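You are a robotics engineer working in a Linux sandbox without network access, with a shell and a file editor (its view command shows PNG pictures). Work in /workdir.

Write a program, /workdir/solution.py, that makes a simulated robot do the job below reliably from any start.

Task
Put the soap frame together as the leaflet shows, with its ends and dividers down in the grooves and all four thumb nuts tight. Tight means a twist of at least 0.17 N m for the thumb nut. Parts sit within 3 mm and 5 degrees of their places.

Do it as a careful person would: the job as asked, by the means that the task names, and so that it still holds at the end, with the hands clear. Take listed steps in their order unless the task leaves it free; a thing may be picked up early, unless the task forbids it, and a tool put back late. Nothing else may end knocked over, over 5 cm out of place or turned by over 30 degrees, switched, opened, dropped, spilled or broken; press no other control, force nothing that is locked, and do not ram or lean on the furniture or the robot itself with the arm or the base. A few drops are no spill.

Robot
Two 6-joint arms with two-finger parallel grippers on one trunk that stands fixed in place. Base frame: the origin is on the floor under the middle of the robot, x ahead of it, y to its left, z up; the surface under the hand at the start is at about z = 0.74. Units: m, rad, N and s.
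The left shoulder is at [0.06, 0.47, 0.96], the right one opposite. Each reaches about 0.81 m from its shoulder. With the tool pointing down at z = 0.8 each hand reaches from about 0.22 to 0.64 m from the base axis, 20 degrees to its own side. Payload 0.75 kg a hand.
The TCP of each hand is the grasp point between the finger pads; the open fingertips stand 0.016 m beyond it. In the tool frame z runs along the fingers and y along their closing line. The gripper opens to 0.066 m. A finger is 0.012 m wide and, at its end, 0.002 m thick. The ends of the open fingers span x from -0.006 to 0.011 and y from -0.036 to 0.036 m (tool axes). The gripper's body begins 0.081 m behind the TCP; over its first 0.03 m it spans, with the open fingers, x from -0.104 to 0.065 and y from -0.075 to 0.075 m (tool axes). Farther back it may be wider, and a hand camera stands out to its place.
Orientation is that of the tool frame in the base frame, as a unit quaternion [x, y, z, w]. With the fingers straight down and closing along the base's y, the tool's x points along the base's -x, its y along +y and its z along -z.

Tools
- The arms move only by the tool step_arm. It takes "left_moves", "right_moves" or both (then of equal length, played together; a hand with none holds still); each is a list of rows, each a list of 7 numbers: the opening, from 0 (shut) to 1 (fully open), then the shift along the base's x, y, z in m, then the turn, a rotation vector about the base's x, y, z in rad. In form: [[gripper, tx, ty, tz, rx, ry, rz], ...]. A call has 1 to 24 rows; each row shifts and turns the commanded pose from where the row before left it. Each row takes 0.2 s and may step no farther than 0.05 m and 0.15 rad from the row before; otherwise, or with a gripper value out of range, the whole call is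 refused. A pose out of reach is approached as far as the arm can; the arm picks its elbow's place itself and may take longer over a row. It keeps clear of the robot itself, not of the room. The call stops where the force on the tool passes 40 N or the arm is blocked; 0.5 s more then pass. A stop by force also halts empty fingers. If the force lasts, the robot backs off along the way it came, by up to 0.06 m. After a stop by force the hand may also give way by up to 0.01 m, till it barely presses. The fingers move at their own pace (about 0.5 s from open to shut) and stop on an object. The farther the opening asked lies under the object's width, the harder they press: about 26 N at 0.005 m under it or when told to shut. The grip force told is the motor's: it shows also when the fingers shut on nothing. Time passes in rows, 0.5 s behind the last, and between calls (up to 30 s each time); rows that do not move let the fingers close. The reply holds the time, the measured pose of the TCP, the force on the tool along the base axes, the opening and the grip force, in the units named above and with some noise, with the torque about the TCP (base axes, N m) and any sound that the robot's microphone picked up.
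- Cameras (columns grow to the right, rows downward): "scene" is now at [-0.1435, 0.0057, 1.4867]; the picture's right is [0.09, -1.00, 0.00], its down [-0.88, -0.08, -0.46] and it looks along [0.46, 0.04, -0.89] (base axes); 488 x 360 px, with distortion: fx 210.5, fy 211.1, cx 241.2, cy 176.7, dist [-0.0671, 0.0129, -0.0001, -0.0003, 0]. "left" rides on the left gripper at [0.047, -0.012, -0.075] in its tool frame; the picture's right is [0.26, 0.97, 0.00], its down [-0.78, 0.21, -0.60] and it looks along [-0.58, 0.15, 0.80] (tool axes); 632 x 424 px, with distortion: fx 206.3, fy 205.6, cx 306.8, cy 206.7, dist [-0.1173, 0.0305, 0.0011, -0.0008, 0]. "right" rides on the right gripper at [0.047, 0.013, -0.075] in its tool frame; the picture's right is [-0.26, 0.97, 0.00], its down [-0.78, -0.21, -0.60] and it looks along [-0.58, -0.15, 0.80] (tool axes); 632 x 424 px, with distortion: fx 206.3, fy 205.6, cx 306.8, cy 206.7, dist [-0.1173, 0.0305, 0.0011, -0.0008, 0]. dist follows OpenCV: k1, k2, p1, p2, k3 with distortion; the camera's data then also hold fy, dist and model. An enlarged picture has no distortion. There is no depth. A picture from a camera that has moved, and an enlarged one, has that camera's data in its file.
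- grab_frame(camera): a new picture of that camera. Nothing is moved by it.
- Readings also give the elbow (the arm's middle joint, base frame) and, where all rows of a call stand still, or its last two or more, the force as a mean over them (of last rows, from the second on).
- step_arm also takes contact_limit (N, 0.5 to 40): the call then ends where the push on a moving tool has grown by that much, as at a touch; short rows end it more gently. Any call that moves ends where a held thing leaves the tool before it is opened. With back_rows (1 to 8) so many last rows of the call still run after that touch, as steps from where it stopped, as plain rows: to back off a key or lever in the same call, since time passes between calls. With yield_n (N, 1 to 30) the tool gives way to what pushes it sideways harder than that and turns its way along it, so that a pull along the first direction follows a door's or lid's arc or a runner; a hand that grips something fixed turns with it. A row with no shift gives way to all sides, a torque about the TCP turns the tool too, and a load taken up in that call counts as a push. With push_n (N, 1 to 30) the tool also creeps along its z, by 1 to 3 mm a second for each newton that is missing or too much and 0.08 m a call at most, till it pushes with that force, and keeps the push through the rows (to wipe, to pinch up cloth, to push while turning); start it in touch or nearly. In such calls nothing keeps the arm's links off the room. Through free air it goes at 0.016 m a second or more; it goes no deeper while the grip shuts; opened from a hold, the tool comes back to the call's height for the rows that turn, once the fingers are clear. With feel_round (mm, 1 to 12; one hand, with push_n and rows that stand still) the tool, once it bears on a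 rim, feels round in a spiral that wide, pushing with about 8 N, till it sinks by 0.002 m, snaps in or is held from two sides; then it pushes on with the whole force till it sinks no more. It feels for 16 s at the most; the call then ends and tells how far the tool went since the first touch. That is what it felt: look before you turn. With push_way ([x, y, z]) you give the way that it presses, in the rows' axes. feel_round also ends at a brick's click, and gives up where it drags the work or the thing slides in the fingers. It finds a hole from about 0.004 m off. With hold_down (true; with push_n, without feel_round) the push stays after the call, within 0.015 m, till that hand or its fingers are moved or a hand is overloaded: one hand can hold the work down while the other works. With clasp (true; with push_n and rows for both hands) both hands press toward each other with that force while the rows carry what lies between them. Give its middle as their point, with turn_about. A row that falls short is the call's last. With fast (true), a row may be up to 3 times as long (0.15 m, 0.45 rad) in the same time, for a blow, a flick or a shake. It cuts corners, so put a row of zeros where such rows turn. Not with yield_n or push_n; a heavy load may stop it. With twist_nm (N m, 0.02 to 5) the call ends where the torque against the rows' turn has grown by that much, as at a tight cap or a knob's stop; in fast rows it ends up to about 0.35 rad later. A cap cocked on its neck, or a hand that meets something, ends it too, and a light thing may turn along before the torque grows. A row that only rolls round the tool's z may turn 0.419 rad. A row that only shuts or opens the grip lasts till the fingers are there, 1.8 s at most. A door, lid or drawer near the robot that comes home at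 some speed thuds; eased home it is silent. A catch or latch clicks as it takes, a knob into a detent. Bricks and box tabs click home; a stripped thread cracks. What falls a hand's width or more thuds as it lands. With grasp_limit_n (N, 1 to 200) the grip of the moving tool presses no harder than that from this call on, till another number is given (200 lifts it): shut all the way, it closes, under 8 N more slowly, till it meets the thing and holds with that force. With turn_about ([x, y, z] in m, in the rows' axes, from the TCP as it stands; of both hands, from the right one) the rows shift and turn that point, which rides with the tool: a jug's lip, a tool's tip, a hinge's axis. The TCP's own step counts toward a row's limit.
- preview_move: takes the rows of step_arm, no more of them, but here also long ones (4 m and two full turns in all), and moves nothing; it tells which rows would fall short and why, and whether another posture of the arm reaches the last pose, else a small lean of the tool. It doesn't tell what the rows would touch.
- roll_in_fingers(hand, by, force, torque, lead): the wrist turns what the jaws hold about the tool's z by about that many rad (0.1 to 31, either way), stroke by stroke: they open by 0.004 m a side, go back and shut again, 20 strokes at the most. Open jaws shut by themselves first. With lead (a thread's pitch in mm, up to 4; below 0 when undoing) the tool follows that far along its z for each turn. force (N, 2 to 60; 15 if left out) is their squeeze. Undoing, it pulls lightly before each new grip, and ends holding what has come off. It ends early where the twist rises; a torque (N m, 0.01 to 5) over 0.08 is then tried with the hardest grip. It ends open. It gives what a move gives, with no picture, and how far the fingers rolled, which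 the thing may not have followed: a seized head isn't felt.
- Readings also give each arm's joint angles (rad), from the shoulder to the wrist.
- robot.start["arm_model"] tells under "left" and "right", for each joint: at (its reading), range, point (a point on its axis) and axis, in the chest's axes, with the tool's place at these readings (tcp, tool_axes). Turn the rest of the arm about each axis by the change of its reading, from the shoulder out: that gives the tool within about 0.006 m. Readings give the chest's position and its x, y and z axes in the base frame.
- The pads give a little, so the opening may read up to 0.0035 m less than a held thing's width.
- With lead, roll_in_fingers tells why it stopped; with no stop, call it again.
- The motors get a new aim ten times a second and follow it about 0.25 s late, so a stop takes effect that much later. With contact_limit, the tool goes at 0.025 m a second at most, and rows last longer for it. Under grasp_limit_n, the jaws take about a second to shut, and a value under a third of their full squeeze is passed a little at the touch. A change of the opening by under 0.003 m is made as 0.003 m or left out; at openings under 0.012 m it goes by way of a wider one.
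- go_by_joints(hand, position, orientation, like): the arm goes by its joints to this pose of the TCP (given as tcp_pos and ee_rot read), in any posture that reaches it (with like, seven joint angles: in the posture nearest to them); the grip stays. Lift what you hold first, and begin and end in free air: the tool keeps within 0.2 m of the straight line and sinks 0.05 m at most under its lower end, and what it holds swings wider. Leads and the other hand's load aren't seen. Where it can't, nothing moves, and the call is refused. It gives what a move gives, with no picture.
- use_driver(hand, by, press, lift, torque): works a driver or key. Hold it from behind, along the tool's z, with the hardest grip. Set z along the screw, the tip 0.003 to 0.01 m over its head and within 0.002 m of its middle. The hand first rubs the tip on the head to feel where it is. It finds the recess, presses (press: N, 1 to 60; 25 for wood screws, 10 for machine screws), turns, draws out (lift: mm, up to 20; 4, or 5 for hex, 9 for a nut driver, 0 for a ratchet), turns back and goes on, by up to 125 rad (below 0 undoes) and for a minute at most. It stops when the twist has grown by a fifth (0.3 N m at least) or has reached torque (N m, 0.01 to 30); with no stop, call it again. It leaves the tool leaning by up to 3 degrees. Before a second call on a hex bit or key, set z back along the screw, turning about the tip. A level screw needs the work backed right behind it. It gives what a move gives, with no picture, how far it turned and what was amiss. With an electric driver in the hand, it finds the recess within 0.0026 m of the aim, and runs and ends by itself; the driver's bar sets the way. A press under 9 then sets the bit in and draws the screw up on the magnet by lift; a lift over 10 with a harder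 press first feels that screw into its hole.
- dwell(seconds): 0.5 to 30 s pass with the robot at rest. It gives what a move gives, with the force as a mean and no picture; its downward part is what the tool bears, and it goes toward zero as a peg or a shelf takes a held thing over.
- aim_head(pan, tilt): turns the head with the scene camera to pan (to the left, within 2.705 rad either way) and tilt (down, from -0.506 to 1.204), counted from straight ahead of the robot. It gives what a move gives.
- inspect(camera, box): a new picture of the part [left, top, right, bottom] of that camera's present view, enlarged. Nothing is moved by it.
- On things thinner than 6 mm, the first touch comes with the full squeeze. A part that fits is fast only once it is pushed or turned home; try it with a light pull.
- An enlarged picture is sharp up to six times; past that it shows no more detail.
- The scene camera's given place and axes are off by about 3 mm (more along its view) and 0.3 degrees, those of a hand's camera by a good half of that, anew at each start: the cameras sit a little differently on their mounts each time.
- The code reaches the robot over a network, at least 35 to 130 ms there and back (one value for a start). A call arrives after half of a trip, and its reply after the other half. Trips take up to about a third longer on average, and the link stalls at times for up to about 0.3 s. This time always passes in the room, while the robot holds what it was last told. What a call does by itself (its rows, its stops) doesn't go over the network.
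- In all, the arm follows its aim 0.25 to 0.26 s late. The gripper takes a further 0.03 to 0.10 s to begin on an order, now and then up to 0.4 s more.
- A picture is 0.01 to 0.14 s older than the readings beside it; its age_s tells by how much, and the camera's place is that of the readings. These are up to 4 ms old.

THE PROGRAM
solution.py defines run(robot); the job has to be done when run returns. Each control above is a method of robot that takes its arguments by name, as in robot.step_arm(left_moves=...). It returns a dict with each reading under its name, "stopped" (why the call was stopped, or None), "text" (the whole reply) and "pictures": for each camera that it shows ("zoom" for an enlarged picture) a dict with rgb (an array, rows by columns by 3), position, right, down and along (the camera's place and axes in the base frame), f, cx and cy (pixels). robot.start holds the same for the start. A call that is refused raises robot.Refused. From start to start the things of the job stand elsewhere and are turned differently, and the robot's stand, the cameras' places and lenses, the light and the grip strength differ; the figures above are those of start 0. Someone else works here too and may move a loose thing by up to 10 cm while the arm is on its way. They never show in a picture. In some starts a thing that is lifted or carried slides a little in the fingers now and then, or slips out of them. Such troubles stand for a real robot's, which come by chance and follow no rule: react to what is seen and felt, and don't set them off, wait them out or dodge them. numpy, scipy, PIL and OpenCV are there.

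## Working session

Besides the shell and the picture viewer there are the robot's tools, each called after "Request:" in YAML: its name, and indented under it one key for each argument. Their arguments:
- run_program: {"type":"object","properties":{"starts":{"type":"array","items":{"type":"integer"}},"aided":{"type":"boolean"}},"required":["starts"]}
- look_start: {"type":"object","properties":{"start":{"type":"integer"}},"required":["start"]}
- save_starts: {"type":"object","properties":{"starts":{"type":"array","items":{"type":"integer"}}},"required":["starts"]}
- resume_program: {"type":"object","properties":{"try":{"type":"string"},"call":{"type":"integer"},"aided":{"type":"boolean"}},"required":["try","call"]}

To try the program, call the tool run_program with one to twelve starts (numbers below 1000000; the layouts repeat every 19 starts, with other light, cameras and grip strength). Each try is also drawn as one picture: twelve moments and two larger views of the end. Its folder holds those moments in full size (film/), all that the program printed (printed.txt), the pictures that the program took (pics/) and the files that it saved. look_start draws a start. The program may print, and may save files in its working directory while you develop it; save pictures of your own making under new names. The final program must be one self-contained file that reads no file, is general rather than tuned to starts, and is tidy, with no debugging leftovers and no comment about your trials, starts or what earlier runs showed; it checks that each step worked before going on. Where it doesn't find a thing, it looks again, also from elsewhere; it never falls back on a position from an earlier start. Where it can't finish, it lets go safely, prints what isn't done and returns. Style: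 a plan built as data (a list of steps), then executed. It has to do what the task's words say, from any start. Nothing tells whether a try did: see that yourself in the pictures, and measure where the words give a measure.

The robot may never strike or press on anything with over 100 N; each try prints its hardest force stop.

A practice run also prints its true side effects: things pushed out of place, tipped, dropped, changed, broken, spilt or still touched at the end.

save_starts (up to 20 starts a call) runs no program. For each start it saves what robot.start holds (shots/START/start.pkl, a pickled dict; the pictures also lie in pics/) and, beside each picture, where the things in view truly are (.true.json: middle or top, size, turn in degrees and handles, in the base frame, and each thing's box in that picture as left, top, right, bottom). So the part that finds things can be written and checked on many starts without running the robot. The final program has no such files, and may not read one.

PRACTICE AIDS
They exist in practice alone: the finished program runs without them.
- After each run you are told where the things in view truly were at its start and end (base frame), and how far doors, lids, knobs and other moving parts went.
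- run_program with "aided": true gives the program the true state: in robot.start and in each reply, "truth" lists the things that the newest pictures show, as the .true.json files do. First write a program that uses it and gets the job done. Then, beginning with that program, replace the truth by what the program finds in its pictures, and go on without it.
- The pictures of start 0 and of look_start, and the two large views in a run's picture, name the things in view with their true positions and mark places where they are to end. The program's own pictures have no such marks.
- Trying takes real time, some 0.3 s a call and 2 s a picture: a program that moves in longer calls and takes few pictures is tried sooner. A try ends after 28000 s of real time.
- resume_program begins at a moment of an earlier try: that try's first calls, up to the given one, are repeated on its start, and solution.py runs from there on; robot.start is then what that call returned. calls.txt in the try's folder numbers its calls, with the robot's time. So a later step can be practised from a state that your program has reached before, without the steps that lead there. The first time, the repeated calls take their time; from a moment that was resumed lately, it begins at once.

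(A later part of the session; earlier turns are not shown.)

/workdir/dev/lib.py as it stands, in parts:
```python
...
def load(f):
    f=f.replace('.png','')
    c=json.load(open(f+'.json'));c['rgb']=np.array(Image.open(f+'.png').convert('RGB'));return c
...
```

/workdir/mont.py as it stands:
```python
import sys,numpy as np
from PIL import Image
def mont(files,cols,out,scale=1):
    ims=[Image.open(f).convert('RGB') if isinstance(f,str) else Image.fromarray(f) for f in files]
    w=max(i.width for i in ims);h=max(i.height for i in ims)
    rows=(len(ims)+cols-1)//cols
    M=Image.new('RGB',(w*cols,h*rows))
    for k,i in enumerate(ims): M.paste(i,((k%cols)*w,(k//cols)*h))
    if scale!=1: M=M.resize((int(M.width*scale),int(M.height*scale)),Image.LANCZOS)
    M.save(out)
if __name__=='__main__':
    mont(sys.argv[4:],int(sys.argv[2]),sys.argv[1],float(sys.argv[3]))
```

```bash
cd /workdir && cat src/e_arm.py src/f_link.py dev/devtools.py dev/lib.py dev/x1.py
```

```text
# ---------------------------------------------------------------- the arms

JOINTS = [0, 1, 3, 4, 5, 6]
FULL_OPENING = 0.066
DOWN = np.diag([-1.0, 1.0, -1.0])


def angle_about(axis, a, b):
    """The turn about the axis that takes direction a toward direction b."""
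    return np.arctan2(axis @ np.cross(a, b), a @ b - (a @ axis) * (b @ axis))


class Chain:
    """Kinematics of one arm: waist, shoulder, elbow and a wrist whose three axes meet."""

    def __init__(self, start, name):
        model = start["arm_model"][name]
        chest = pose(start["chest position"], Rotation.from_matrix(np.transpose(start["chest axes"])).as_matrix())
        self.zero = np.array(model["at"])[JOINTS]
        self.limits = np.array(model["range"])[JOINTS]
        self.points = carry(chest, model["point"])[JOINTS]
        self.axes = unit(np.array(model["axis"])[JOINTS]) @ chest[:3, :3].T
        self.tool = chest @ pose(model["tcp"], Rotation.from_matrix(np.transpose(model["tool_axes"])).as_matrix())
        self.shoulder, self.elbow, self.wrist = self.points[[1, 2, 4]]
        self.wrist_in_tool = carry(inv(self.tool), self.wrist)
        self.upper, self.fore = norm(self.elbow - self.shoulder), norm(self.wrist - self.elbow)

    def links(self, q):
        moved = [np.eye(4)]
        for axis, point, turn in zip(self.axes, self.points, q - self.zero):
            r = rot(axis * turn)
            moved.append(moved[-1] @ pose(point - r @ point, r))
        return moved[1:]

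    def forward(self, q):
        return self.links(q)[-1] @ self.tool

    def spare(self, tool):
        """How much farther the wrist could get from the shoulder at this tool pose."""
        return self.upper + self.fore - norm(carry(tool, self.wrist_in_tool) - self.shoulder)

    def inverse(self, tool):
        a = self.axes
        to = carry(tool, self.wrist_in_tool) - self.shoulder
        waist = angle_about(a[0], self.wrist - self.shoulder, to)
        cosine = (to @ to - self.upper ** 2 - self.fore ** 2) / (2 * self.upper * self.fore)
        bend = angle_about(a[2], self.elbow - self.shoulder, self.wrist - self.elbow)
        elbow = np.copysign(np.arccos(np.clip(cosine, -1, 1)), bend) - bend
        bent = self.elbow + rot(a[2] * elbow) @ (self.wrist - self.elbow) - self.shoulder
        shoulder = angle_about(a[1], bent, rot(-a[0] * waist) @ to)
        rest = (rot(a[0] * waist) @ rot(a[1] * shoulder) @ rot(a[2] * elbow)).T @ tool[:3, :3] @ self.tool[:3, :3].T
        forearm, fingers = a[3] * np.sign(a[3] @ (self.wrist - self.elbow)), self.tool[:3, 2]
        bend = angle_about(a[4], forearm, fingers)
        pitch = np.copysign(np.arccos(np.clip(forearm @ rest @ fingers, -1, 1)), bend) - bend
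        twist = angle_about(a[3], rot(a[4] * pitch) @ fingers, rest @ fingers)
        rest = (rot(a[3] * twist) @ rot(a[4] * pitch)).T @ rest
        roll = angle_about(a[5], self.tool[:3, 0], rest @ self.tool[:3, 0])
        return wrap(self.zero + (waist, shoulder, elbow, twist, pitch, roll))

    def reaches(self, tool, spare=0.012):
        if not spare < self.spare(tool) < 0.45:
            return False
        q = self.inverse(tool)
        return q[4] > 0.25 and ((q > self.limits[:, 0] + 0.15) & (q < self.limits[:, 1] - 0.15)).all()


class Hand(Body):
    """One arm.  Its pose is where the tool truly is: the reading plus the error last seen.

    Friction lets each joint trail its command by up to `friction`; the commands lead by that
    much in the way that the joint is to go, on top of its steady `sag`.
    """

    def __init__(self, link, name):
        super().__init__("hand")
        self.link, self.name = link, name
        start = link.robot.start
        self.chain = Chain(start, name)
        self.error = np.zeros(6)
        self.friction = np.array([3.0, 13.0, 6.0, 1.0, 3.5, 3.0]) / 1000
        self.lead, self.sag = np.zeros(6), np.zeros(6)
        self.opening = start[name + "_width"]
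        self.width = None
        self.take_reading(start)
        self.aim = self.read
        self.camera = Body("camera", inv(self.read) @ camera_pose(start["pictures"][name]), self)
        self.held = None

    def heading(self, tool):
        to = carry(tool, self.chain.wrist_in_tool) - self.chain.shoulder
        return rot(Z * np.arctan2(to[1], to[0]))

    def with_error(self, tool, sign):
        shift, turn = sign * self.error.reshape(2, 3) @ self.heading(tool).T
        return pose(tool[:3, 3] + shift, rot(turn) @ tool[:3, :3])

    def reading_at(self, tool):
        """What the motors would read with the tool truly at this pose."""
        guess = self.with_error(tool, -1)
        return guess @ inv(self.with_error(guess, 1)) @ tool

    def learn_error(self):
        self.error = (gap(self.read, self.pose).reshape(2, 3) @ self.heading(self.read)).ravel()

    def take_reading(self, reply):
        self.read = pose(reply[self.name + "_tcp_pos"], Rotation.from_quat(reply[self.name + "_ee_rot"]).as_matrix())
        self.q = self.chain.inverse(self.read)
        self.pose = self.with_error(self.read, 1)
        width = reply[self.name + "_width"]
        if width != self.width:
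            self.width, self.shape = width, gripper_shape(width, margin=1 * MM)

    def reaches(self, tool, spare=0.012):
        return self.chain.reaches(self.reading_at(tool), spare)

    def rows(self, aims):
        rows = []
        for aim in aims:
            step = gap(self.aim, aim)
            n = int(max(norm(step[:3]) / 0.045, norm(step[3:]) / 0.14)) + 1
            rows += [[float(v) for v in (np.clip(self.opening / FULL_OPENING, 0, 1), *step / n)]] * n
            self.aim = aim
        return rows

    def send(self, aims, **options):
        rows = self.rows(aims)
        for first in range(0, len(rows), 24):
            reply = self.link.call("step_arm", **{self.name + "_moves": rows[first:first + 24]}, **options)
            if reply["stopped"]:
                self.rejoin()
                return reply["stopped"]
        return None

    def rejoin(self):
        """Takes up the command again after the robot has moved it by itself."""
        self.lead = np.zeros(6)
        self.aim = self.chain.forward(self.q + self.sag)

    def path(self, goals, pace):
        """Joint angles along straight lines through the goals, `pace` metres apart at most."""
        path, here = [self.q], self.read
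        for goal in map(self.reading_at, goals):
            first, last = path[-1], self.chain.inverse(goal)
            n = int(max(norm(goal[:3, 3] - here[:3, 3]) / pace, abs(last - first).max() / 0.13)) + 1
            for t in np.arange(1, n + 1) / n:
                turned = rot(t * gap(here, goal)[3:]) @ here[:3, :3]
                if abs(last - first)[3:].max() > 1:
                    turned = self.chain.forward(first + t * (last - first))[:3, :3]
                path.append(self.chain.inverse(pose((1 - t) * here[:3, 3] + t * goal[:3, 3], turned)))
            here = goal

    def move(self, *goals, pace=0.035, free=True, **options):
        """Goes through the goals; `free` says that nothing will be touched."""
        path, aims = self.path(goals, pace), []
        anchor = path[0]
        for q in path[1:]:
            going = abs(q - anchor) > 0.0015
            self.lead = np.where(going, np.sign(q - anchor) * self.friction, self.lead)
            anchor = np.where(going, q, anchor)
            aims.append(self.chain.forward(q + self.sag + self.lead))
        stopped = self.send(aims, **options)
        if free and not stopped:
            self.learn_sag()
        return stopped

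    def learn_sag(self):
        self.sag = self.chain.inverse(self.aim) - self.q - self.lead

    def settle(self, goal, slack, point=(0, 0, 0), tries=8):
        """Creeps on till the tool's `point` is within `slack` (base axes) of where the goal has it."""
        tip = pose(point)
        for _ in range(tries):
            miss = gap(self.pose @ tip, goal @ tip) / slack
            if abs(miss).max() < 1:
                return True
            effect = np.transpose([gap(self.chain.forward(self.q) @ tip, self.chain.forward(self.q + 1e-4 * e) @ tip)
                                   for e in np.eye(6)]) / 1e-4 / slack[:, None]
            before, lead = self.q, self.lead
            step = self.easiest_step(effect, miss)
            self.lead = np.where(step != 0, np.sign(step) * self.friction, lead)
            push = step + self.lead - lead
            self.send([self.chain.forward(self.chain.inverse(self.aim) + push)])
            self.link.note("settle", miss * slack, step, push, self.q - before, self.friction)  # DEV
            turned_back = step * lead < 0
            lost = (push - (self.q - before)) * np.sign(step)
            self.friction += turned_back * 0.4 * (np.clip(lost / 2, 0.0005, 0.03) - self.friction)
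            self.lead = np.sign(self.lead) * self.friction
            self.learn_sag()
        return abs(gap(self.pose @ tip, goal @ tip) / slack).max() < 1

    def easiest_step(self, effect, miss):
        """The joint step that best removes the miss, turning few sticky joints round."""
        options = []
        for chosen in itertools.product((0, 1), repeat=6):
            used = effect * chosen
            step = np.linalg.solve(used.T @ used + 100 * np.eye(6), used.T @ miss) * chosen
            upset = norm(effect, axis=0) * (0.12 * self.friction * (step * self.lead < 0) + 0.0002 * np.array(chosen))
            options.append((norm(effect @ step - miss) ** 2 + upset @ upset, step))
        return min(options, key=lambda option: option[0])[1]

    def grip(self, opening, **options):
        self.opening = opening
        return self.send([self.aim], **options)


class Link:
    """The robot's calls, with both hands kept up to date from the replies."""

    def __init__(self, robot):
        self.robot = robot
        self.log = []  # DEV
        self.n = 0  # DEV
        self.hands = [Hand(self, name) for name in ("left", "right")]

    def note(self, *what):  # DEV
        self.log.append((self.n, *[np.copy(w) if isinstance(w, np.ndarray) else w for w in what]))  # DEV

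    def call(self, name, **arguments):
        reply = getattr(self.robot, name)(**arguments)
        self.n += 1  # DEV
        self.last = reply  # DEV
        self.note("call", name, arguments, {k: v for k, v in reply.items() if k != "pictures"})  # DEV
        if "left_tcp_pos" in reply:
            for hand in self.hands:
                hand.take_reading(reply)
        return reply


class Eye:
    """One of the cameras."""

    def __init__(self, link, name, camera):
        self.link, self.name, self.camera = link, name, camera
        self.lens = View(link.robot.start["pictures"][name], camera)

    def wide(self):
        return View(self.link.call("grab_frame", camera=self.name)["pictures"][self.name], self.camera)

    def zoom(self, points, most=6.5):
        """An enlarged view that holds the points."""
        size = self.lens.size
        pixels = np.clip(self.lens.project(np.reshape(points, (-1, 3))), 0, size)
        half = size / 2 * np.clip(1.1 * (np.ptp(pixels, axis=0) / size).max(), 1 / most, 0.6)
        middle = np.clip((pixels.min(0) + pixels.max(0)) / 2, half, size - half)
        box = [int(round(v)) for v in (*(middle - half), *(middle + half))]
        return View(self.link.call("inspect", camera=self.name, box=box)["pictures"]["zoom"], self.camera)



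import pickle, time
np.set_printoptions(precision=2,suppress=True,linewidth=200)
def show(t): return np.r_[t[:3]/MM,t[3:]/DEG]
KIND={'studded frame base':'base','grooved side':'side','end board':'end','divider':'divider','thumb nut':'nut','soap frame work board':'board'}
def from_truth(tr):
    return [Body(KIND[t['name']],level([*t['centre'][:2],BOARD_Z if KIND[t['name']]=='board' else t['foot_top_z'][0]],(t['yaw']+(90 if KIND[t['name']] in('end','divider') else 0))*DEG)) for t in tr if t['name'] in KIND]
import glob,json,pickle,sys,time
from PIL import Image
sys.path.insert(0,'/workdir')
from mont import mont
for f in sorted(glob.glob('/workdir/src/[a-y]_*.py')): exec(compile(open(f).read(),f,'exec'))
np.set_printoptions(precision=2,suppress=True,linewidth=200)
def load(f):
    f=f.replace('.png','')
    c=json.load(open(f+'.json'));c['rgb']=np.array(Image.open(f+'.png').convert('RGB'));return c
def show(t): return np.r_[t[:3]/MM,t[3:]/DEG]
def draw(fit,k=2):
    out=[];i=0
    for e in fit.sets:
        im=cv2.resize(e.view.rgb.clip(0,255).astype('u1'),None,fx=k,fy=k,interpolation=cv2.INTER_CUBIC)
        for p in e.pixels:
            cv2.circle(im,tuple(int(v) for v in ((p+0.5)*k-0.5)*16),16,(0,255,0) if fit.matched[i] else (255,0,0),-1,cv2.LINE_AA,4);i+=1
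        out.append(im)
    return out
KIND={'studded frame base':'base','grooved side':'side','end board':'end','divider':'divider','thumb nut':'nut','soap frame work board':'board'}
def truth_bodies(s):
    T={}
    for c in ['scene','left','right']:
        for t in json.load(open(f'/workdir/shots/{s%19}/pics/000_{c}.true.json'))['things']: T[(t['name'],tuple(t['centre']))]=t
    B=[]
    for t in T.values():
        k=KIND.get(t['name'])
        if k: B.append(Body(k,level([*t['centre'][:2],BOARD_Z if k=='board' else t['foot_top_z'][0]],(t['yaw']+(90 if k in('end','divider') else 0))*DEG)))
    return B
def run(robot):
    link=Link(robot)
    try: exp(robot,link)
    finally: pickle.dump(link.log,open('log.pkl','wb'))
def exp(robot,link):
    L,R=link.hands
    B=from_truth(robot.start['truth']); base=B[0]
    head=Body('head',camera_pose(robot.start['pictures']['scene']))
    S=Eye(link,'scene',head);E={h:Eye(link,h.name,h.camera) for h in (L,R)}
    def dn(p,yaw): return pose(p,rot(Z*yaw)@DOWN)
    for h in (L,R):
        h.move(dn([0.25,0.6 if h is L else -0.55,1.05],0))
    V=[S.zoom(carry(b.pose,b.shape.corners)) for b in (B[0],B[1],B[5],B[-1])]
    Fit(V,B,B,{head:spread(4,0.4)})
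    F={b:spread([1,1,0],[0,0,0.4*(b.kind!='nut')]) for b in B};F[head]=spread(4,.4)
    Fit(V,B,B,F,wide=False)
    def look(h,s=(6,3),zoom=None):
        v=E[h].wide()
        f=Fit([v],B,B+[h],{h:spread(*s)});f=Fit([v],B,B+[h],{h:spread(2,1)});h.learn_error()
        link.note('view',h.name,h.pose,h.camera.local)
        if zoom is not None: E[h].zoom(zoom);link.note('view',h.name,h.pose,h.camera.local)
        print(link.n,'look',show(h.error),f.share())
    for h in (L,R):
        h.move(dn([0.4,0.135 if h is L else -0.2,0.92],0)); look(h)
        for w in (0.066,0.03,0.01):
            h.grip(w); E[h].wide(); link.note('fing',h.name,h.width)
            for sg in (-1,1):
                E[h].zoom(carry(h.pose,[[-0.01,sg*(w/2-0.004),0.016],[0.02,sg*(w/2+0.015),-0.01]])); link.note('fing',h.name,h.width)
        h.grip(0.066)
    R.move(dn([0.3,-0.45,1.0],0))
    for x,y,yaw in ((0.117,0.044,0),(0.117,-0.044,1.5),(0.117,0,3),(-0.117,-0.044,0),(-0.117,0.044,-0.7)):
        p=carry(base.pose,[x,y,0.13])
        g=dn(p-rot(Z*yaw)@X*(0.045 if x<0 else 0.02),yaw)
        L.move(g);look(L,zoom=carry(base.pose,[[x+a,y+b,c] for a in(-.025,.025) for b in (-.03,.03) for c in (0,0.095)]))
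    rng=np.random.default_rng(1)
    for P,yaw in (([0.45,0.135,0.89],-0.26),([0.33,0.3,0.89],1.2)):
        g=dn(P,yaw);L.move(g);print('move',show(gap(L.pose,g)))
        for i in range(10):
            n=link.n
            ok=L.settle(g,spread([.25,.25,1.5],[.4,.4,.15]),point=(0,0,0.055))
            print('settle',ok,link.n-n,show(gap(L.pose@pose((0,0,.055)),g@pose((0,0,.055)))),L.friction*1000)
            if i%3==2:
                for dz in (-0.004,-0.004,-0.015,0.023):
                    g=shifted(g,Z*dz);L.move(g,pace=0.004,free=False);print('  down',show(gap(L.pose@pose((0,0,.055)),g@pose((0,0,.055)))))
            g=nudged(g,rng.normal(size=6)*spread(1,0.3))
    # drag the base by a stud
    p=carry(base.pose,[0.117,-0.044,0.075]);g=dn(p,0)
    L.grip(0.04);L.move(shifted(g,Z*0.06));look(L,(3,1));L.move(g,pace=0.015);L.settle(g,spread(1.5,1));L.grip(0);print(link.last['text'])
    L.move(shifted(g,[0.04,0.15,0]),pace=0.008,free=False);print(link.last['text'], show(gap(L.pose,shifted(g,[0.04,0.15,0]))))
    L.move(L.pose,free=False);L.grip(0.04);L.move(shifted(L.pose,Z*0.1));L.move(dn([0.25,0.6,1.05],0));S.wide()
```

View /workdir/start0/pics/000_scene.png

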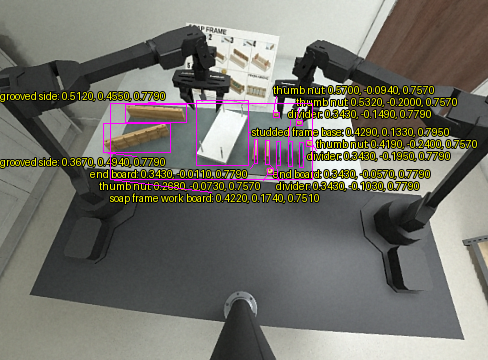

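```bash
cd /workdir && cat dev/t3.py dev/t5.py mont.py tab.py; ls runs/005_start0/pics | head -100; cat runs/005_start0/printed.txt | head -80
```

```text
import lib
from lib import *
B=[Body(k,p) for k,p in pickle.load(open('B0.pkl','rb'))]
d='/workdir/runs/003_start0/pics/'
P=[load(d+n) for n in ('003_scene','009_zoom','010_zoom','011_zoom','004_zoom','007_zoom','008_zoom')]
head=Body('head',camera_pose(P[0]))
V=[View(p,Body('cam',inv(head.pose)@camera_pose(p),head)) for p in P[1:]]
Fit(V,B,B,{head:spread(4,0.4)})
L={b:spread([1,1,0],[0,0,0.4*(b.kind!='nut')]) for b in B if b.kind!='board'};L[head]=spread(2,.2)
for n,name,h,f,mount,T,w in pickle.load(open('hv.pkl','rb')):
    if n in (3,120,122,124,126,128,132,133,135,136,138,140,141,144,145):
        if name!='inspect': hand=Body('hand',T);L[hand]=spread(1,.3);m=mount
        V.append(View(load(f),Body('cam',m,hand)))
def rebuild():
    S={"board": lib.board_shape(), "base": lib.base_shape(), "side": lib.side_shape(), "nut": lib.nut_shape(),"end": lib.plate_shape("end", "wood"), "divider": lib.plate_shape("divider", "teal")}
    for b in B: b.shape=S[b.kind]
def score():
    rebuild()
    f=Fit(V,B,B,L,wide=False)
    jac,off,w,step=f.last
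    p=((w>0.1)*np.exp(-0.5*(off-(jac@step)[:,None])**2/0.5)).max(1)
    return p.mean()*1000
def scan(setter,vals):
    sc=[]
    for v in vals:
        exec(setter%v,lib.__dict__); sc.append(score())
    print(setter,' '.join(f'{v*1000:.2f}:{s:.1f}' for v,s in zip(vals,sc)),flush=True)
    exec(setter%vals[int(np.argmax(sc))],lib.__dict__);score()
if __name__=='__main__':
  scan('BASE[2]=%f',np.array([17,18,19,20,21,22])*MM)
  scan('STUD_X=%f',np.array([116.5,117,117.5,118])*MM)
  scan('STUD_Y=%f',np.array([43.5,43.75,44,44.25,44.5])*MM)
  scan('NUT_R=%f',np.array([11.5,11.75,12,12.25])*MM)
  scan('COLLAR_TOP=%f',np.array([5,6,7,8])*MM)
  scan('BORE_R=%f',np.array([2.8,3,3.2,3.5,4])*MM)
  scan('HOLE_R=%f',np.array([3.6,3.7,3.75,3.8,3.9,4])*MM)
  scan('GROOVE_PLAY=%f',np.array([1,1.2,1.4,1.6,1.8,2])*MM)
  scan('GROOVE_DEPTH=%f',np.array([4.6,4.8,5,5.2])*MM)
  scan('v=%f;GROOVES["end"]=(-v,v)',np.array([93.5,94,94.5,95])*MM)
  scan('v=%f;GROOVES["divider"]=(-v,0,v)',np.array([45.5,45.75,46,46.25,46.5])*MM)
  pickle.dump([(b.kind,b.pose) for b in B],open('B0.pkl','wb'))
  for b in B: print(b.kind,show(offset(B[-1].pose,b.pose)))
from lib import *
d='/workdir/runs/005_start0/'
L=pickle.load(open(d+'log.pkl','rb'))
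pics=sorted(glob.glob(d+'pics/*.png'))[3:]
ns=[l[0] for l in L if l[1]=='call' and l[2] in('grab_frame','inspect')]
PF=dict(zip(ns,pics))
mount={l[2]:l[4] for l in L if l[1]=='view'}
if __name__=='__main__':
  for l in L:
    if l[1]=='fing' and 'zoom' in PF[l[0]]:
        v=View(load(PF[l[0]]),Body('c',mount[l[2]]))
        g=cv2.GaussianBlur(v.rgb[...,1],(0,0),1)
        m=(g<(78 if l[2]=='left' else 62)).astype('u1')
        c=max(cv2.findContours(m,cv2.RETR_EXTERNAL,cv2.CHAIN_APPROX_NONE)[0],key=cv2.contourArea)
        P=cv2.approxPolyDP(c,1.5,True)[:,0]
        r=v.rays(P);e=v.camera.place
        sg=1 if (e+r*0.08)[:,1].mean()>0 else -1
        X3=e+r*((sg*l[3]/2-e[1])/r[:,1:2]); X4=e+r*((0.016-e[2])/r[:,2:3])
        if l[3]>0.02: print(l[2],l[3],sg,[(tuple(map(int,p)),*np.round(a[[0,2]]*1000,1).tolist(),'|',*np.round(b[:2]*1000,1).tolist()) for p,a,b in zip(P,X3,X4)][:8])
  ims=[cv2.resize(load(PF[l[0]])['rgb'],None,fx=1.5,fy=1.5) for l in L if l[1]=='fing' and 'zoom' not in PF[l[0]] and l[3]!=0.03]
  ims=[(255*(i/255.)**0.6).astype('u1') for i in ims]
  mont([ims[0],ims[2],ims[3],ims[-1]],2,'/workdir/pics/m.png')
import sys,numpy as np
from PIL import Image
def mont(files,cols,out,scale=1):
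    ims=[Image.open(f).convert('RGB') if isinstance(f,str) else Image.fromarray(f) for f in files]
    w=max(i.width for i in ims);h=max(i.height for i in ims)
    rows=(len(ims)+cols-1)//cols
    M=Image.new('RGB',(w*cols,h*rows))
    for k,i in enumerate(ims): M.paste(i,((k%cols)*w,(k//cols)*h))
    if scale!=1: M=M.resize((int(M.width*scale),int(M.height*scale)),Image.LANCZOS)
    M.save(out)
if __name__=='__main__':
    mont(sys.argv[4:],int(sys.argv[2]),sys.argv[1],float(sys.argv[3]))
import json,pickle,numpy as np
from PIL import Image
for s in range(20):
    T={}
    for c in ['scene','left','right']:
        for t in json.load(open(f'shots/{s}/pics/000_{c}.true.json'))['things']:
            T[(t['name'],tuple(t['centre']))]=t
    d=pickle.load(open(f'shots/{s}/start.pkl','rb'))
    print('---',s,d['left_tcp_pos'],d['right_tcp_pos'],d['head pan, tilt'],d['chest position'])
    by={}
    for (n,c),t in T.items(): by.setdefault(n,[]).append(t)
    for n,ts in by.items():
        print('  ',n[:12],ts[0]['size'],' '.join(f"({t['centre'][0]:.3f},{t['centre'][1]:.3f},{t['foot_top_z'][0]:.3f},{t['yaw']:.0f})" for t in ts))
ims=[pickle.load(open(f'shots/{s}/start.pkl','rb'))['pictures']['scene']['rgb'] for s in range(20)]
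Image.fromarray(np.vstack([np.hstack(ims[i*4:i*4+4]) for i in range(5)])).save('pics/all_scene.png')
000_left.json
000_left.png
000_right.json
000_right.png
000_scene.json
000_scene.png
004_zoom.json
004_zoom.png
005_zoom.json
005_zoom.png
006_zoom.json
006_zoom.png
007_zoom.json
007_zoom.png
009_left.json
009_left.png
012_left.json
012_left.png
013_zoom.json
013_zoom.png
014_zoom.json
014_zoom.png
016_left.json
016_left.png
017_zoom.json
017_zoom.png
018_zoom.json
018_zoom.png
020_left.json
020_left.png
021_zoom.json
021_zoom.png
022_zoom.json
022_zoom.png
026_right.json
026_right.png
028_right.json
028_right.png
029_zoom.json
029_zoom.png
030_zoom.json
030_zoom.png
032_right.json
032_right.png
033_zoom.json
033_zoom.png
034_zoom.json
034_zoom.png
036_right.json
036_right.png
037_zoom.json
037_zoom.png
038_zoom.json
038_zoom.png
043_left.json
043_left.png
044_zoom.json
044_zoom.png
046_left.json
046_left.png
047_zoom.json
047_zoom.png
051_left.json
051_left.png
052_zoom.json
052_zoom.png
056_left.json
056_left.png
057_zoom.json
057_zoom.png
059_left.json
059_left.png
060_zoom.json
060_zoom.png
247_left.json
247_left.png
256_scene.json
256_scene.png
8 look [-0.7   1.98  3.06  2.1   0.5  -1.9 ] 0.8187702265372169
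23 look [ 3.47  4.78 -1.94  2.38 -1.82 -3.12] 0.9127725856697819
40 look [-1.32  2.13  2.34  2.07  0.73 -2.17] 0.8898678414096917
43 look [ 1.84  3.78  3.39  1.73  0.96 -2.06] 0.9467213114754098
47 look [ 0.72  6.06  2.67  1.78  0.99 -2.46] 0.9267399267399268
51 look [-0.82  0.69  2.78  2.22  0.39 -1.55] 0.939622641509434
54 look [-0.88  1.36  2.35  2.19  0.68 -1.26] 0.896551724137931
move [-0.99 -2.11 -0.15 -0.1   0.38  0.04]
settle False 8 [-0.28  0.56  0.15  0.59  0.4   0.04] [ 3.   13.    6.    1.51  4.77  1.2 ]
settle False 8 [ 0.23 -0.35  0.32  0.08 -0.46 -0.  ] [ 3.   12.85  3.98  0.82  2.37  2.05]
settle False 8 [-0.45  0.73 -1.44  0.03 -0.21 -0.03] [ 3.   12.85  3.98  0.96  3.7   0.94]
  down [-0.06  0.34  0.36  0.05 -0.09 -0.03]
  down [ 0.05  0.27 -0.24  0.18  0.01 -0.03]
  down [ 0.73 -0.26  0.86  0.05 -0.09 -0.16]
  down [ 1.34 -0.84  3.65 -0.24 -0.51 -0.04]
settle True 3 [ 0.07  0.13 -1.36 -0.01 -0.05 -0.07] [ 3.   12.85  3.98  1.3   3.7   0.94]
settle True 6 [ 0.23  0.1   0.13  0.01 -0.02 -0.14] [ 3.   13.16  3.98  1.28  3.7   1.51]
settle False 8 [-0.46  0.16  2.16  0.11 -0.23 -0.1 ] [ 3.   13.16  2.83  0.85  2.42  1.57]
  down [ 0.87  1.24 -1.14 -0.21 -0.06  0.36]
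  down [-0.2   1.8  -3.14  0.17  0.12  0.14]
  down [-0.19  1.73 -4.24  0.3   0.21  0.25]
  down [ 0.56 -0.82  0.96 -0.17  0.17  0.03]
settle False 8 [ 2.36 -2.02 -1.85 -0.15 -0.39  0.29] [ 3.   13.16  2.73  0.78  2.16  2.21]
settle False 8 [ 0.81 -1.02 -0.01  0.18  0.03 -0.19] [ 2.25 13.16  2.73  1.44  4.33  1.17]
settle False 8 [ 1.08  0.11 -0.02  0.04 -0.75  0.41] [ 2.25 12.88  4.55  1.11  4.29  1.39]
  down [-0.9   0.47 -0.    0.3   0.26 -0.03]
  down [-0.96  0.39 -2.9   0.11  0.53 -0.03]
  down [-1.77  1.01 -3.7   0.13  0.64 -0.03]
  down [-0.32  0.33 -0.1   0.04  0.07 -0.04]
settle False 8 [-0.02  0.41 -0.12  0.23  0.23  0.11] [ 2.25 12.88  4.78  1.69  4.17  1.75]
move [ 0.03  0.28 -9.05 -0.69  1.2   0.24]
settle False 8 [ 0.88 -2.83  2.55 -0.32  0.19 -0.03] [ 1.84 11.64  4.78  2.14  4.17  1.27]
settle True 3 [ 0.25  0.23  0.03  0.   -0.27 -0.06] [ 1.84 11.64  5.21  2.27  3.66  1.31]
settle True 3 [ 0.22  0.15 -0.31  0.39  0.29 -0.12] [ 1.84 12.11  5.28  2.51  3.47  0.79]
  down [ 0.58 -1.97  1.49 -0.46 -0.29  0.12]
  down [ 0.75 -0.85  1.79 -0.34 -0.05  0.03]
  down [ 1.17 -1.33 -0.31 -0.53 -0.18  0.03]
  down [-0.72  0.61  0.09 -0.18 -0.09  0.03]
settle False 8 [ 1.16 -0.69  0.83  0.11  0.24  0.07] [ 2.32 12.11  6.24  1.91  4.7   0.56]
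settle False 8 [ 0.59 -0.13  1.25 -0.49 -0.68  0.25] [1.66 9.74 5.14 1.9  3.47 2.13]
settle False 8 [ 0.25  0.35 -0.61  0.11  0.14 -0.12] [1.56 9.53 5.14 1.97 3.47 2.71]
  down [ 1.36 -0.31 -0.31  0.05 -0.18 -0.03]
  down [ 1.17 -0.41  0.29  0.05 -0.18 -0.03]
  down [ 1.13 -1.4  -0.71 -0.05 -0.25 -0.04]
  down [ 0.38 -1.17  1.49 -0.02 -0.09 -0.03]
settle True 1 [-0.15 -0.22 -1.21  0.06  0.21  0.07] [1.56 9.53 5.14 2.2  3.47 2.71]
settle False 8 [-0.07 -0.83  0.41 -0.2  -0.38  0.13] [1.83 8.43 5.14 2.24 3.47 2.27]
settle False 8 [-0.17 -0.52  0.09  0.29  0.46  0.19] [2.05 8.83 5.1  2.22 3.54 1.53]
  down [ 0.88 -1.17  0.39 -0.08 -0.21  0.01]
  down [-0.4  -0.33 -0.51  0.07  0.18 -0.23]
  down [-0.21 -0.32  0.09  0.07  0.18 -0.3 ]
  down [ 0.41 -0.32  1.19  0.08 -0.24  0.11]
settle False 8 [-0.67  0.04  0.38  0.02 -0.36 -0.08] [2.92 9.14 5.1  2.78 3.53 2.87]
219 look [-1.28  2.14  2.88  1.77  0.71 -2.17] 0.8366666666666667
time_s: 198.2
left_tcp_pos: [0.3274, 0.2043, 0.8211]
left_ee_rot: [-0.023, 1.0, -0.018, -0.003]
left_contact_force: [2.3, -1.1, 7.2]
left_mean force: [1.78, -0.86, 6.09]
left_wrist_torque: [0.11, 0.19, 0.06]
left_width: 0.0056
left_finger_force: 25.9
left_joint angles: [0.766, 0.328, 0.0, 1.991, 0.042, 0.803, 0.784]
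left_elbow: [0.1701, 0.364, 1.225]
right_tcp_pos: [0.2954, -0.4557, 1.0111]
right_ee_rot: [-0.025, 0.999, -0.017, -0.011]
right_contact_force: [8.1, 1.8, 2.0]
right_mean force: [7.99, 1.18, 1.53]
right_wrist_torque: [0.13, -0.25, 0.0]
right_width: 0.0661
right_finger_force: 0.0
right_joint angles: [0.089, -0.377, 0.0, 2.117, -0.033, 1.428, 0.042]
right_elbow: [0.005, -0.4749, 1.2609]
left joints allow a turn about the tool's z of: [3.84, -2.269]
chest position: [-0.0001, -0.0001, 0.9599]
chest axes: [[1.0, 0.0, 0.0001], [0.0, 1.0, 0.0], [-0.0001, 0.0, 1.0]]
head pan, tilt: [0.091, 1.091]
time_s: 202.8
left_tcp_pos: [0.3677, 0.3491, 0.8203]
left_ee_rot: [-0.016, 1.0, -0.022, -0.002]
```

```bash
cd /workdir && P=runs/005_start0/pics; python3 mont.py pics/m.png 3 1 $P/043_left.png $P/044_zoom.png $P/047_zoom.png $P/052_zoom.png $P/057_zoom.png $P/060_zoom.png $P/013_zoom.png $P/014_zoom.png $P/017_zoom.png; cat shots/0/pics/000_scene.true.json | python3 -c "
import json,sys
for t in json.load(sys.stdin)['things']: print(t)"
```

```text
{'name': 'studded frame base', 'centre': [0.429, 0.133, 0.795], 'size': [0.27, 0.13, 0.093], 'yaw': 165.0, 'tilt': 0, 'foot_top_z': [0.749, 0.842], 'box': [196, 100, 248, 165]}
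{'name': 'grooved side', 'centre': [0.367, 0.494, 0.779], 'size': [0.26, 0.018, 0.06], 'yaw': 115.0, 'tilt': 0, 'foot_top_z': [0.749, 0.809], 'box': [103, 123, 170, 152]}
{'name': 'grooved side', 'centre': [0.512, 0.455, 0.779], 'size': [0.26, 0.018, 0.06], 'yaw': -90.0, 'tilt': 0, 'foot_top_z': [0.749, 0.809], 'box': [125, 104, 186, 122]}
{'name': 'end board', 'centre': [0.343, -0.011, 0.779], 'size': [0.009, 0.078, 0.06], 'yaw': -90.0, 'tilt': 0, 'foot_top_z': [0.749, 0.809], 'box': [254, 139, 257, 163]}
{'name': 'end board', 'centre': [0.343, -0.057, 0.779], 'size': [0.009, 0.078, 0.06], 'yaw': -90.0, 'tilt': 0, 'foot_top_z': [0.749, 0.809], 'box': [265, 140, 269, 164]}
{'name': 'divider', 'centre': [0.343, -0.103, 0.779], 'size': [0.004, 0.078, 0.06], 'yaw': -90.0, 'tilt': 0, 'foot_top_z': [0.749, 0.809], 'box': [276, 141, 280, 165]}
{'name': 'divider', 'centre': [0.343, -0.149, 0.779], 'size': [0.004, 0.078, 0.06], 'yaw': -90.0, 'tilt': 0, 'foot_top_z': [0.749, 0.809], 'box': [288, 141, 292, 166]}
{'name': 'divider', 'centre': [0.343, -0.195, 0.779], 'size': [0.004, 0.078, 0.06], 'yaw': -90.0, 'tilt': 0, 'foot_top_z': [0.749, 0.809], 'box': [299, 142, 303, 167]}
{'name': 'thumb nut', 'centre': [0.532, -0.2, 0.757], 'size': [0.024, 0.024, 0.016], 'yaw': -163.0, 'tilt': 0, 'foot_top_z': [0.749, 0.765], 'box': [296, 120, 302, 125]}
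{'name': 'thumb nut', 'centre': [0.57, -0.094, 0.757], 'size': [0.024, 0.024, 0.016], 'yaw': 151.0, 'tilt': 0, 'foot_top_z': [0.749, 0.765], 'box': [273, 112, 279, 117]}
{'name': 'thumb nut', 'centre': [0.419, -0.24, 0.757], 'size': [0.024, 0.024, 0.016], 'yaw': -116.0, 'tilt': 0, 'foot_top_z': [0.749, 0.765], 'box': [306, 140, 312, 146]}
{'name': 'thumb nut', 'centre': [0.268, -0.073, 0.757], 'size': [0.024, 0.024, 0.016], 'yaw': -89.0, 'tilt': 0, 'foot_top_z': [0.749, 0.765], 'box': [267, 168, 273, 174]}
{'name': 'soap frame work board', 'centre': [0.422, 0.174, 0.751], 'size': [0.84, 0.34, 0.023], 'yaw': -90.0, 'tilt': 0, 'foot_top_z': [0.74, 0.763], 'box': [110, 103, 312, 179]}
```

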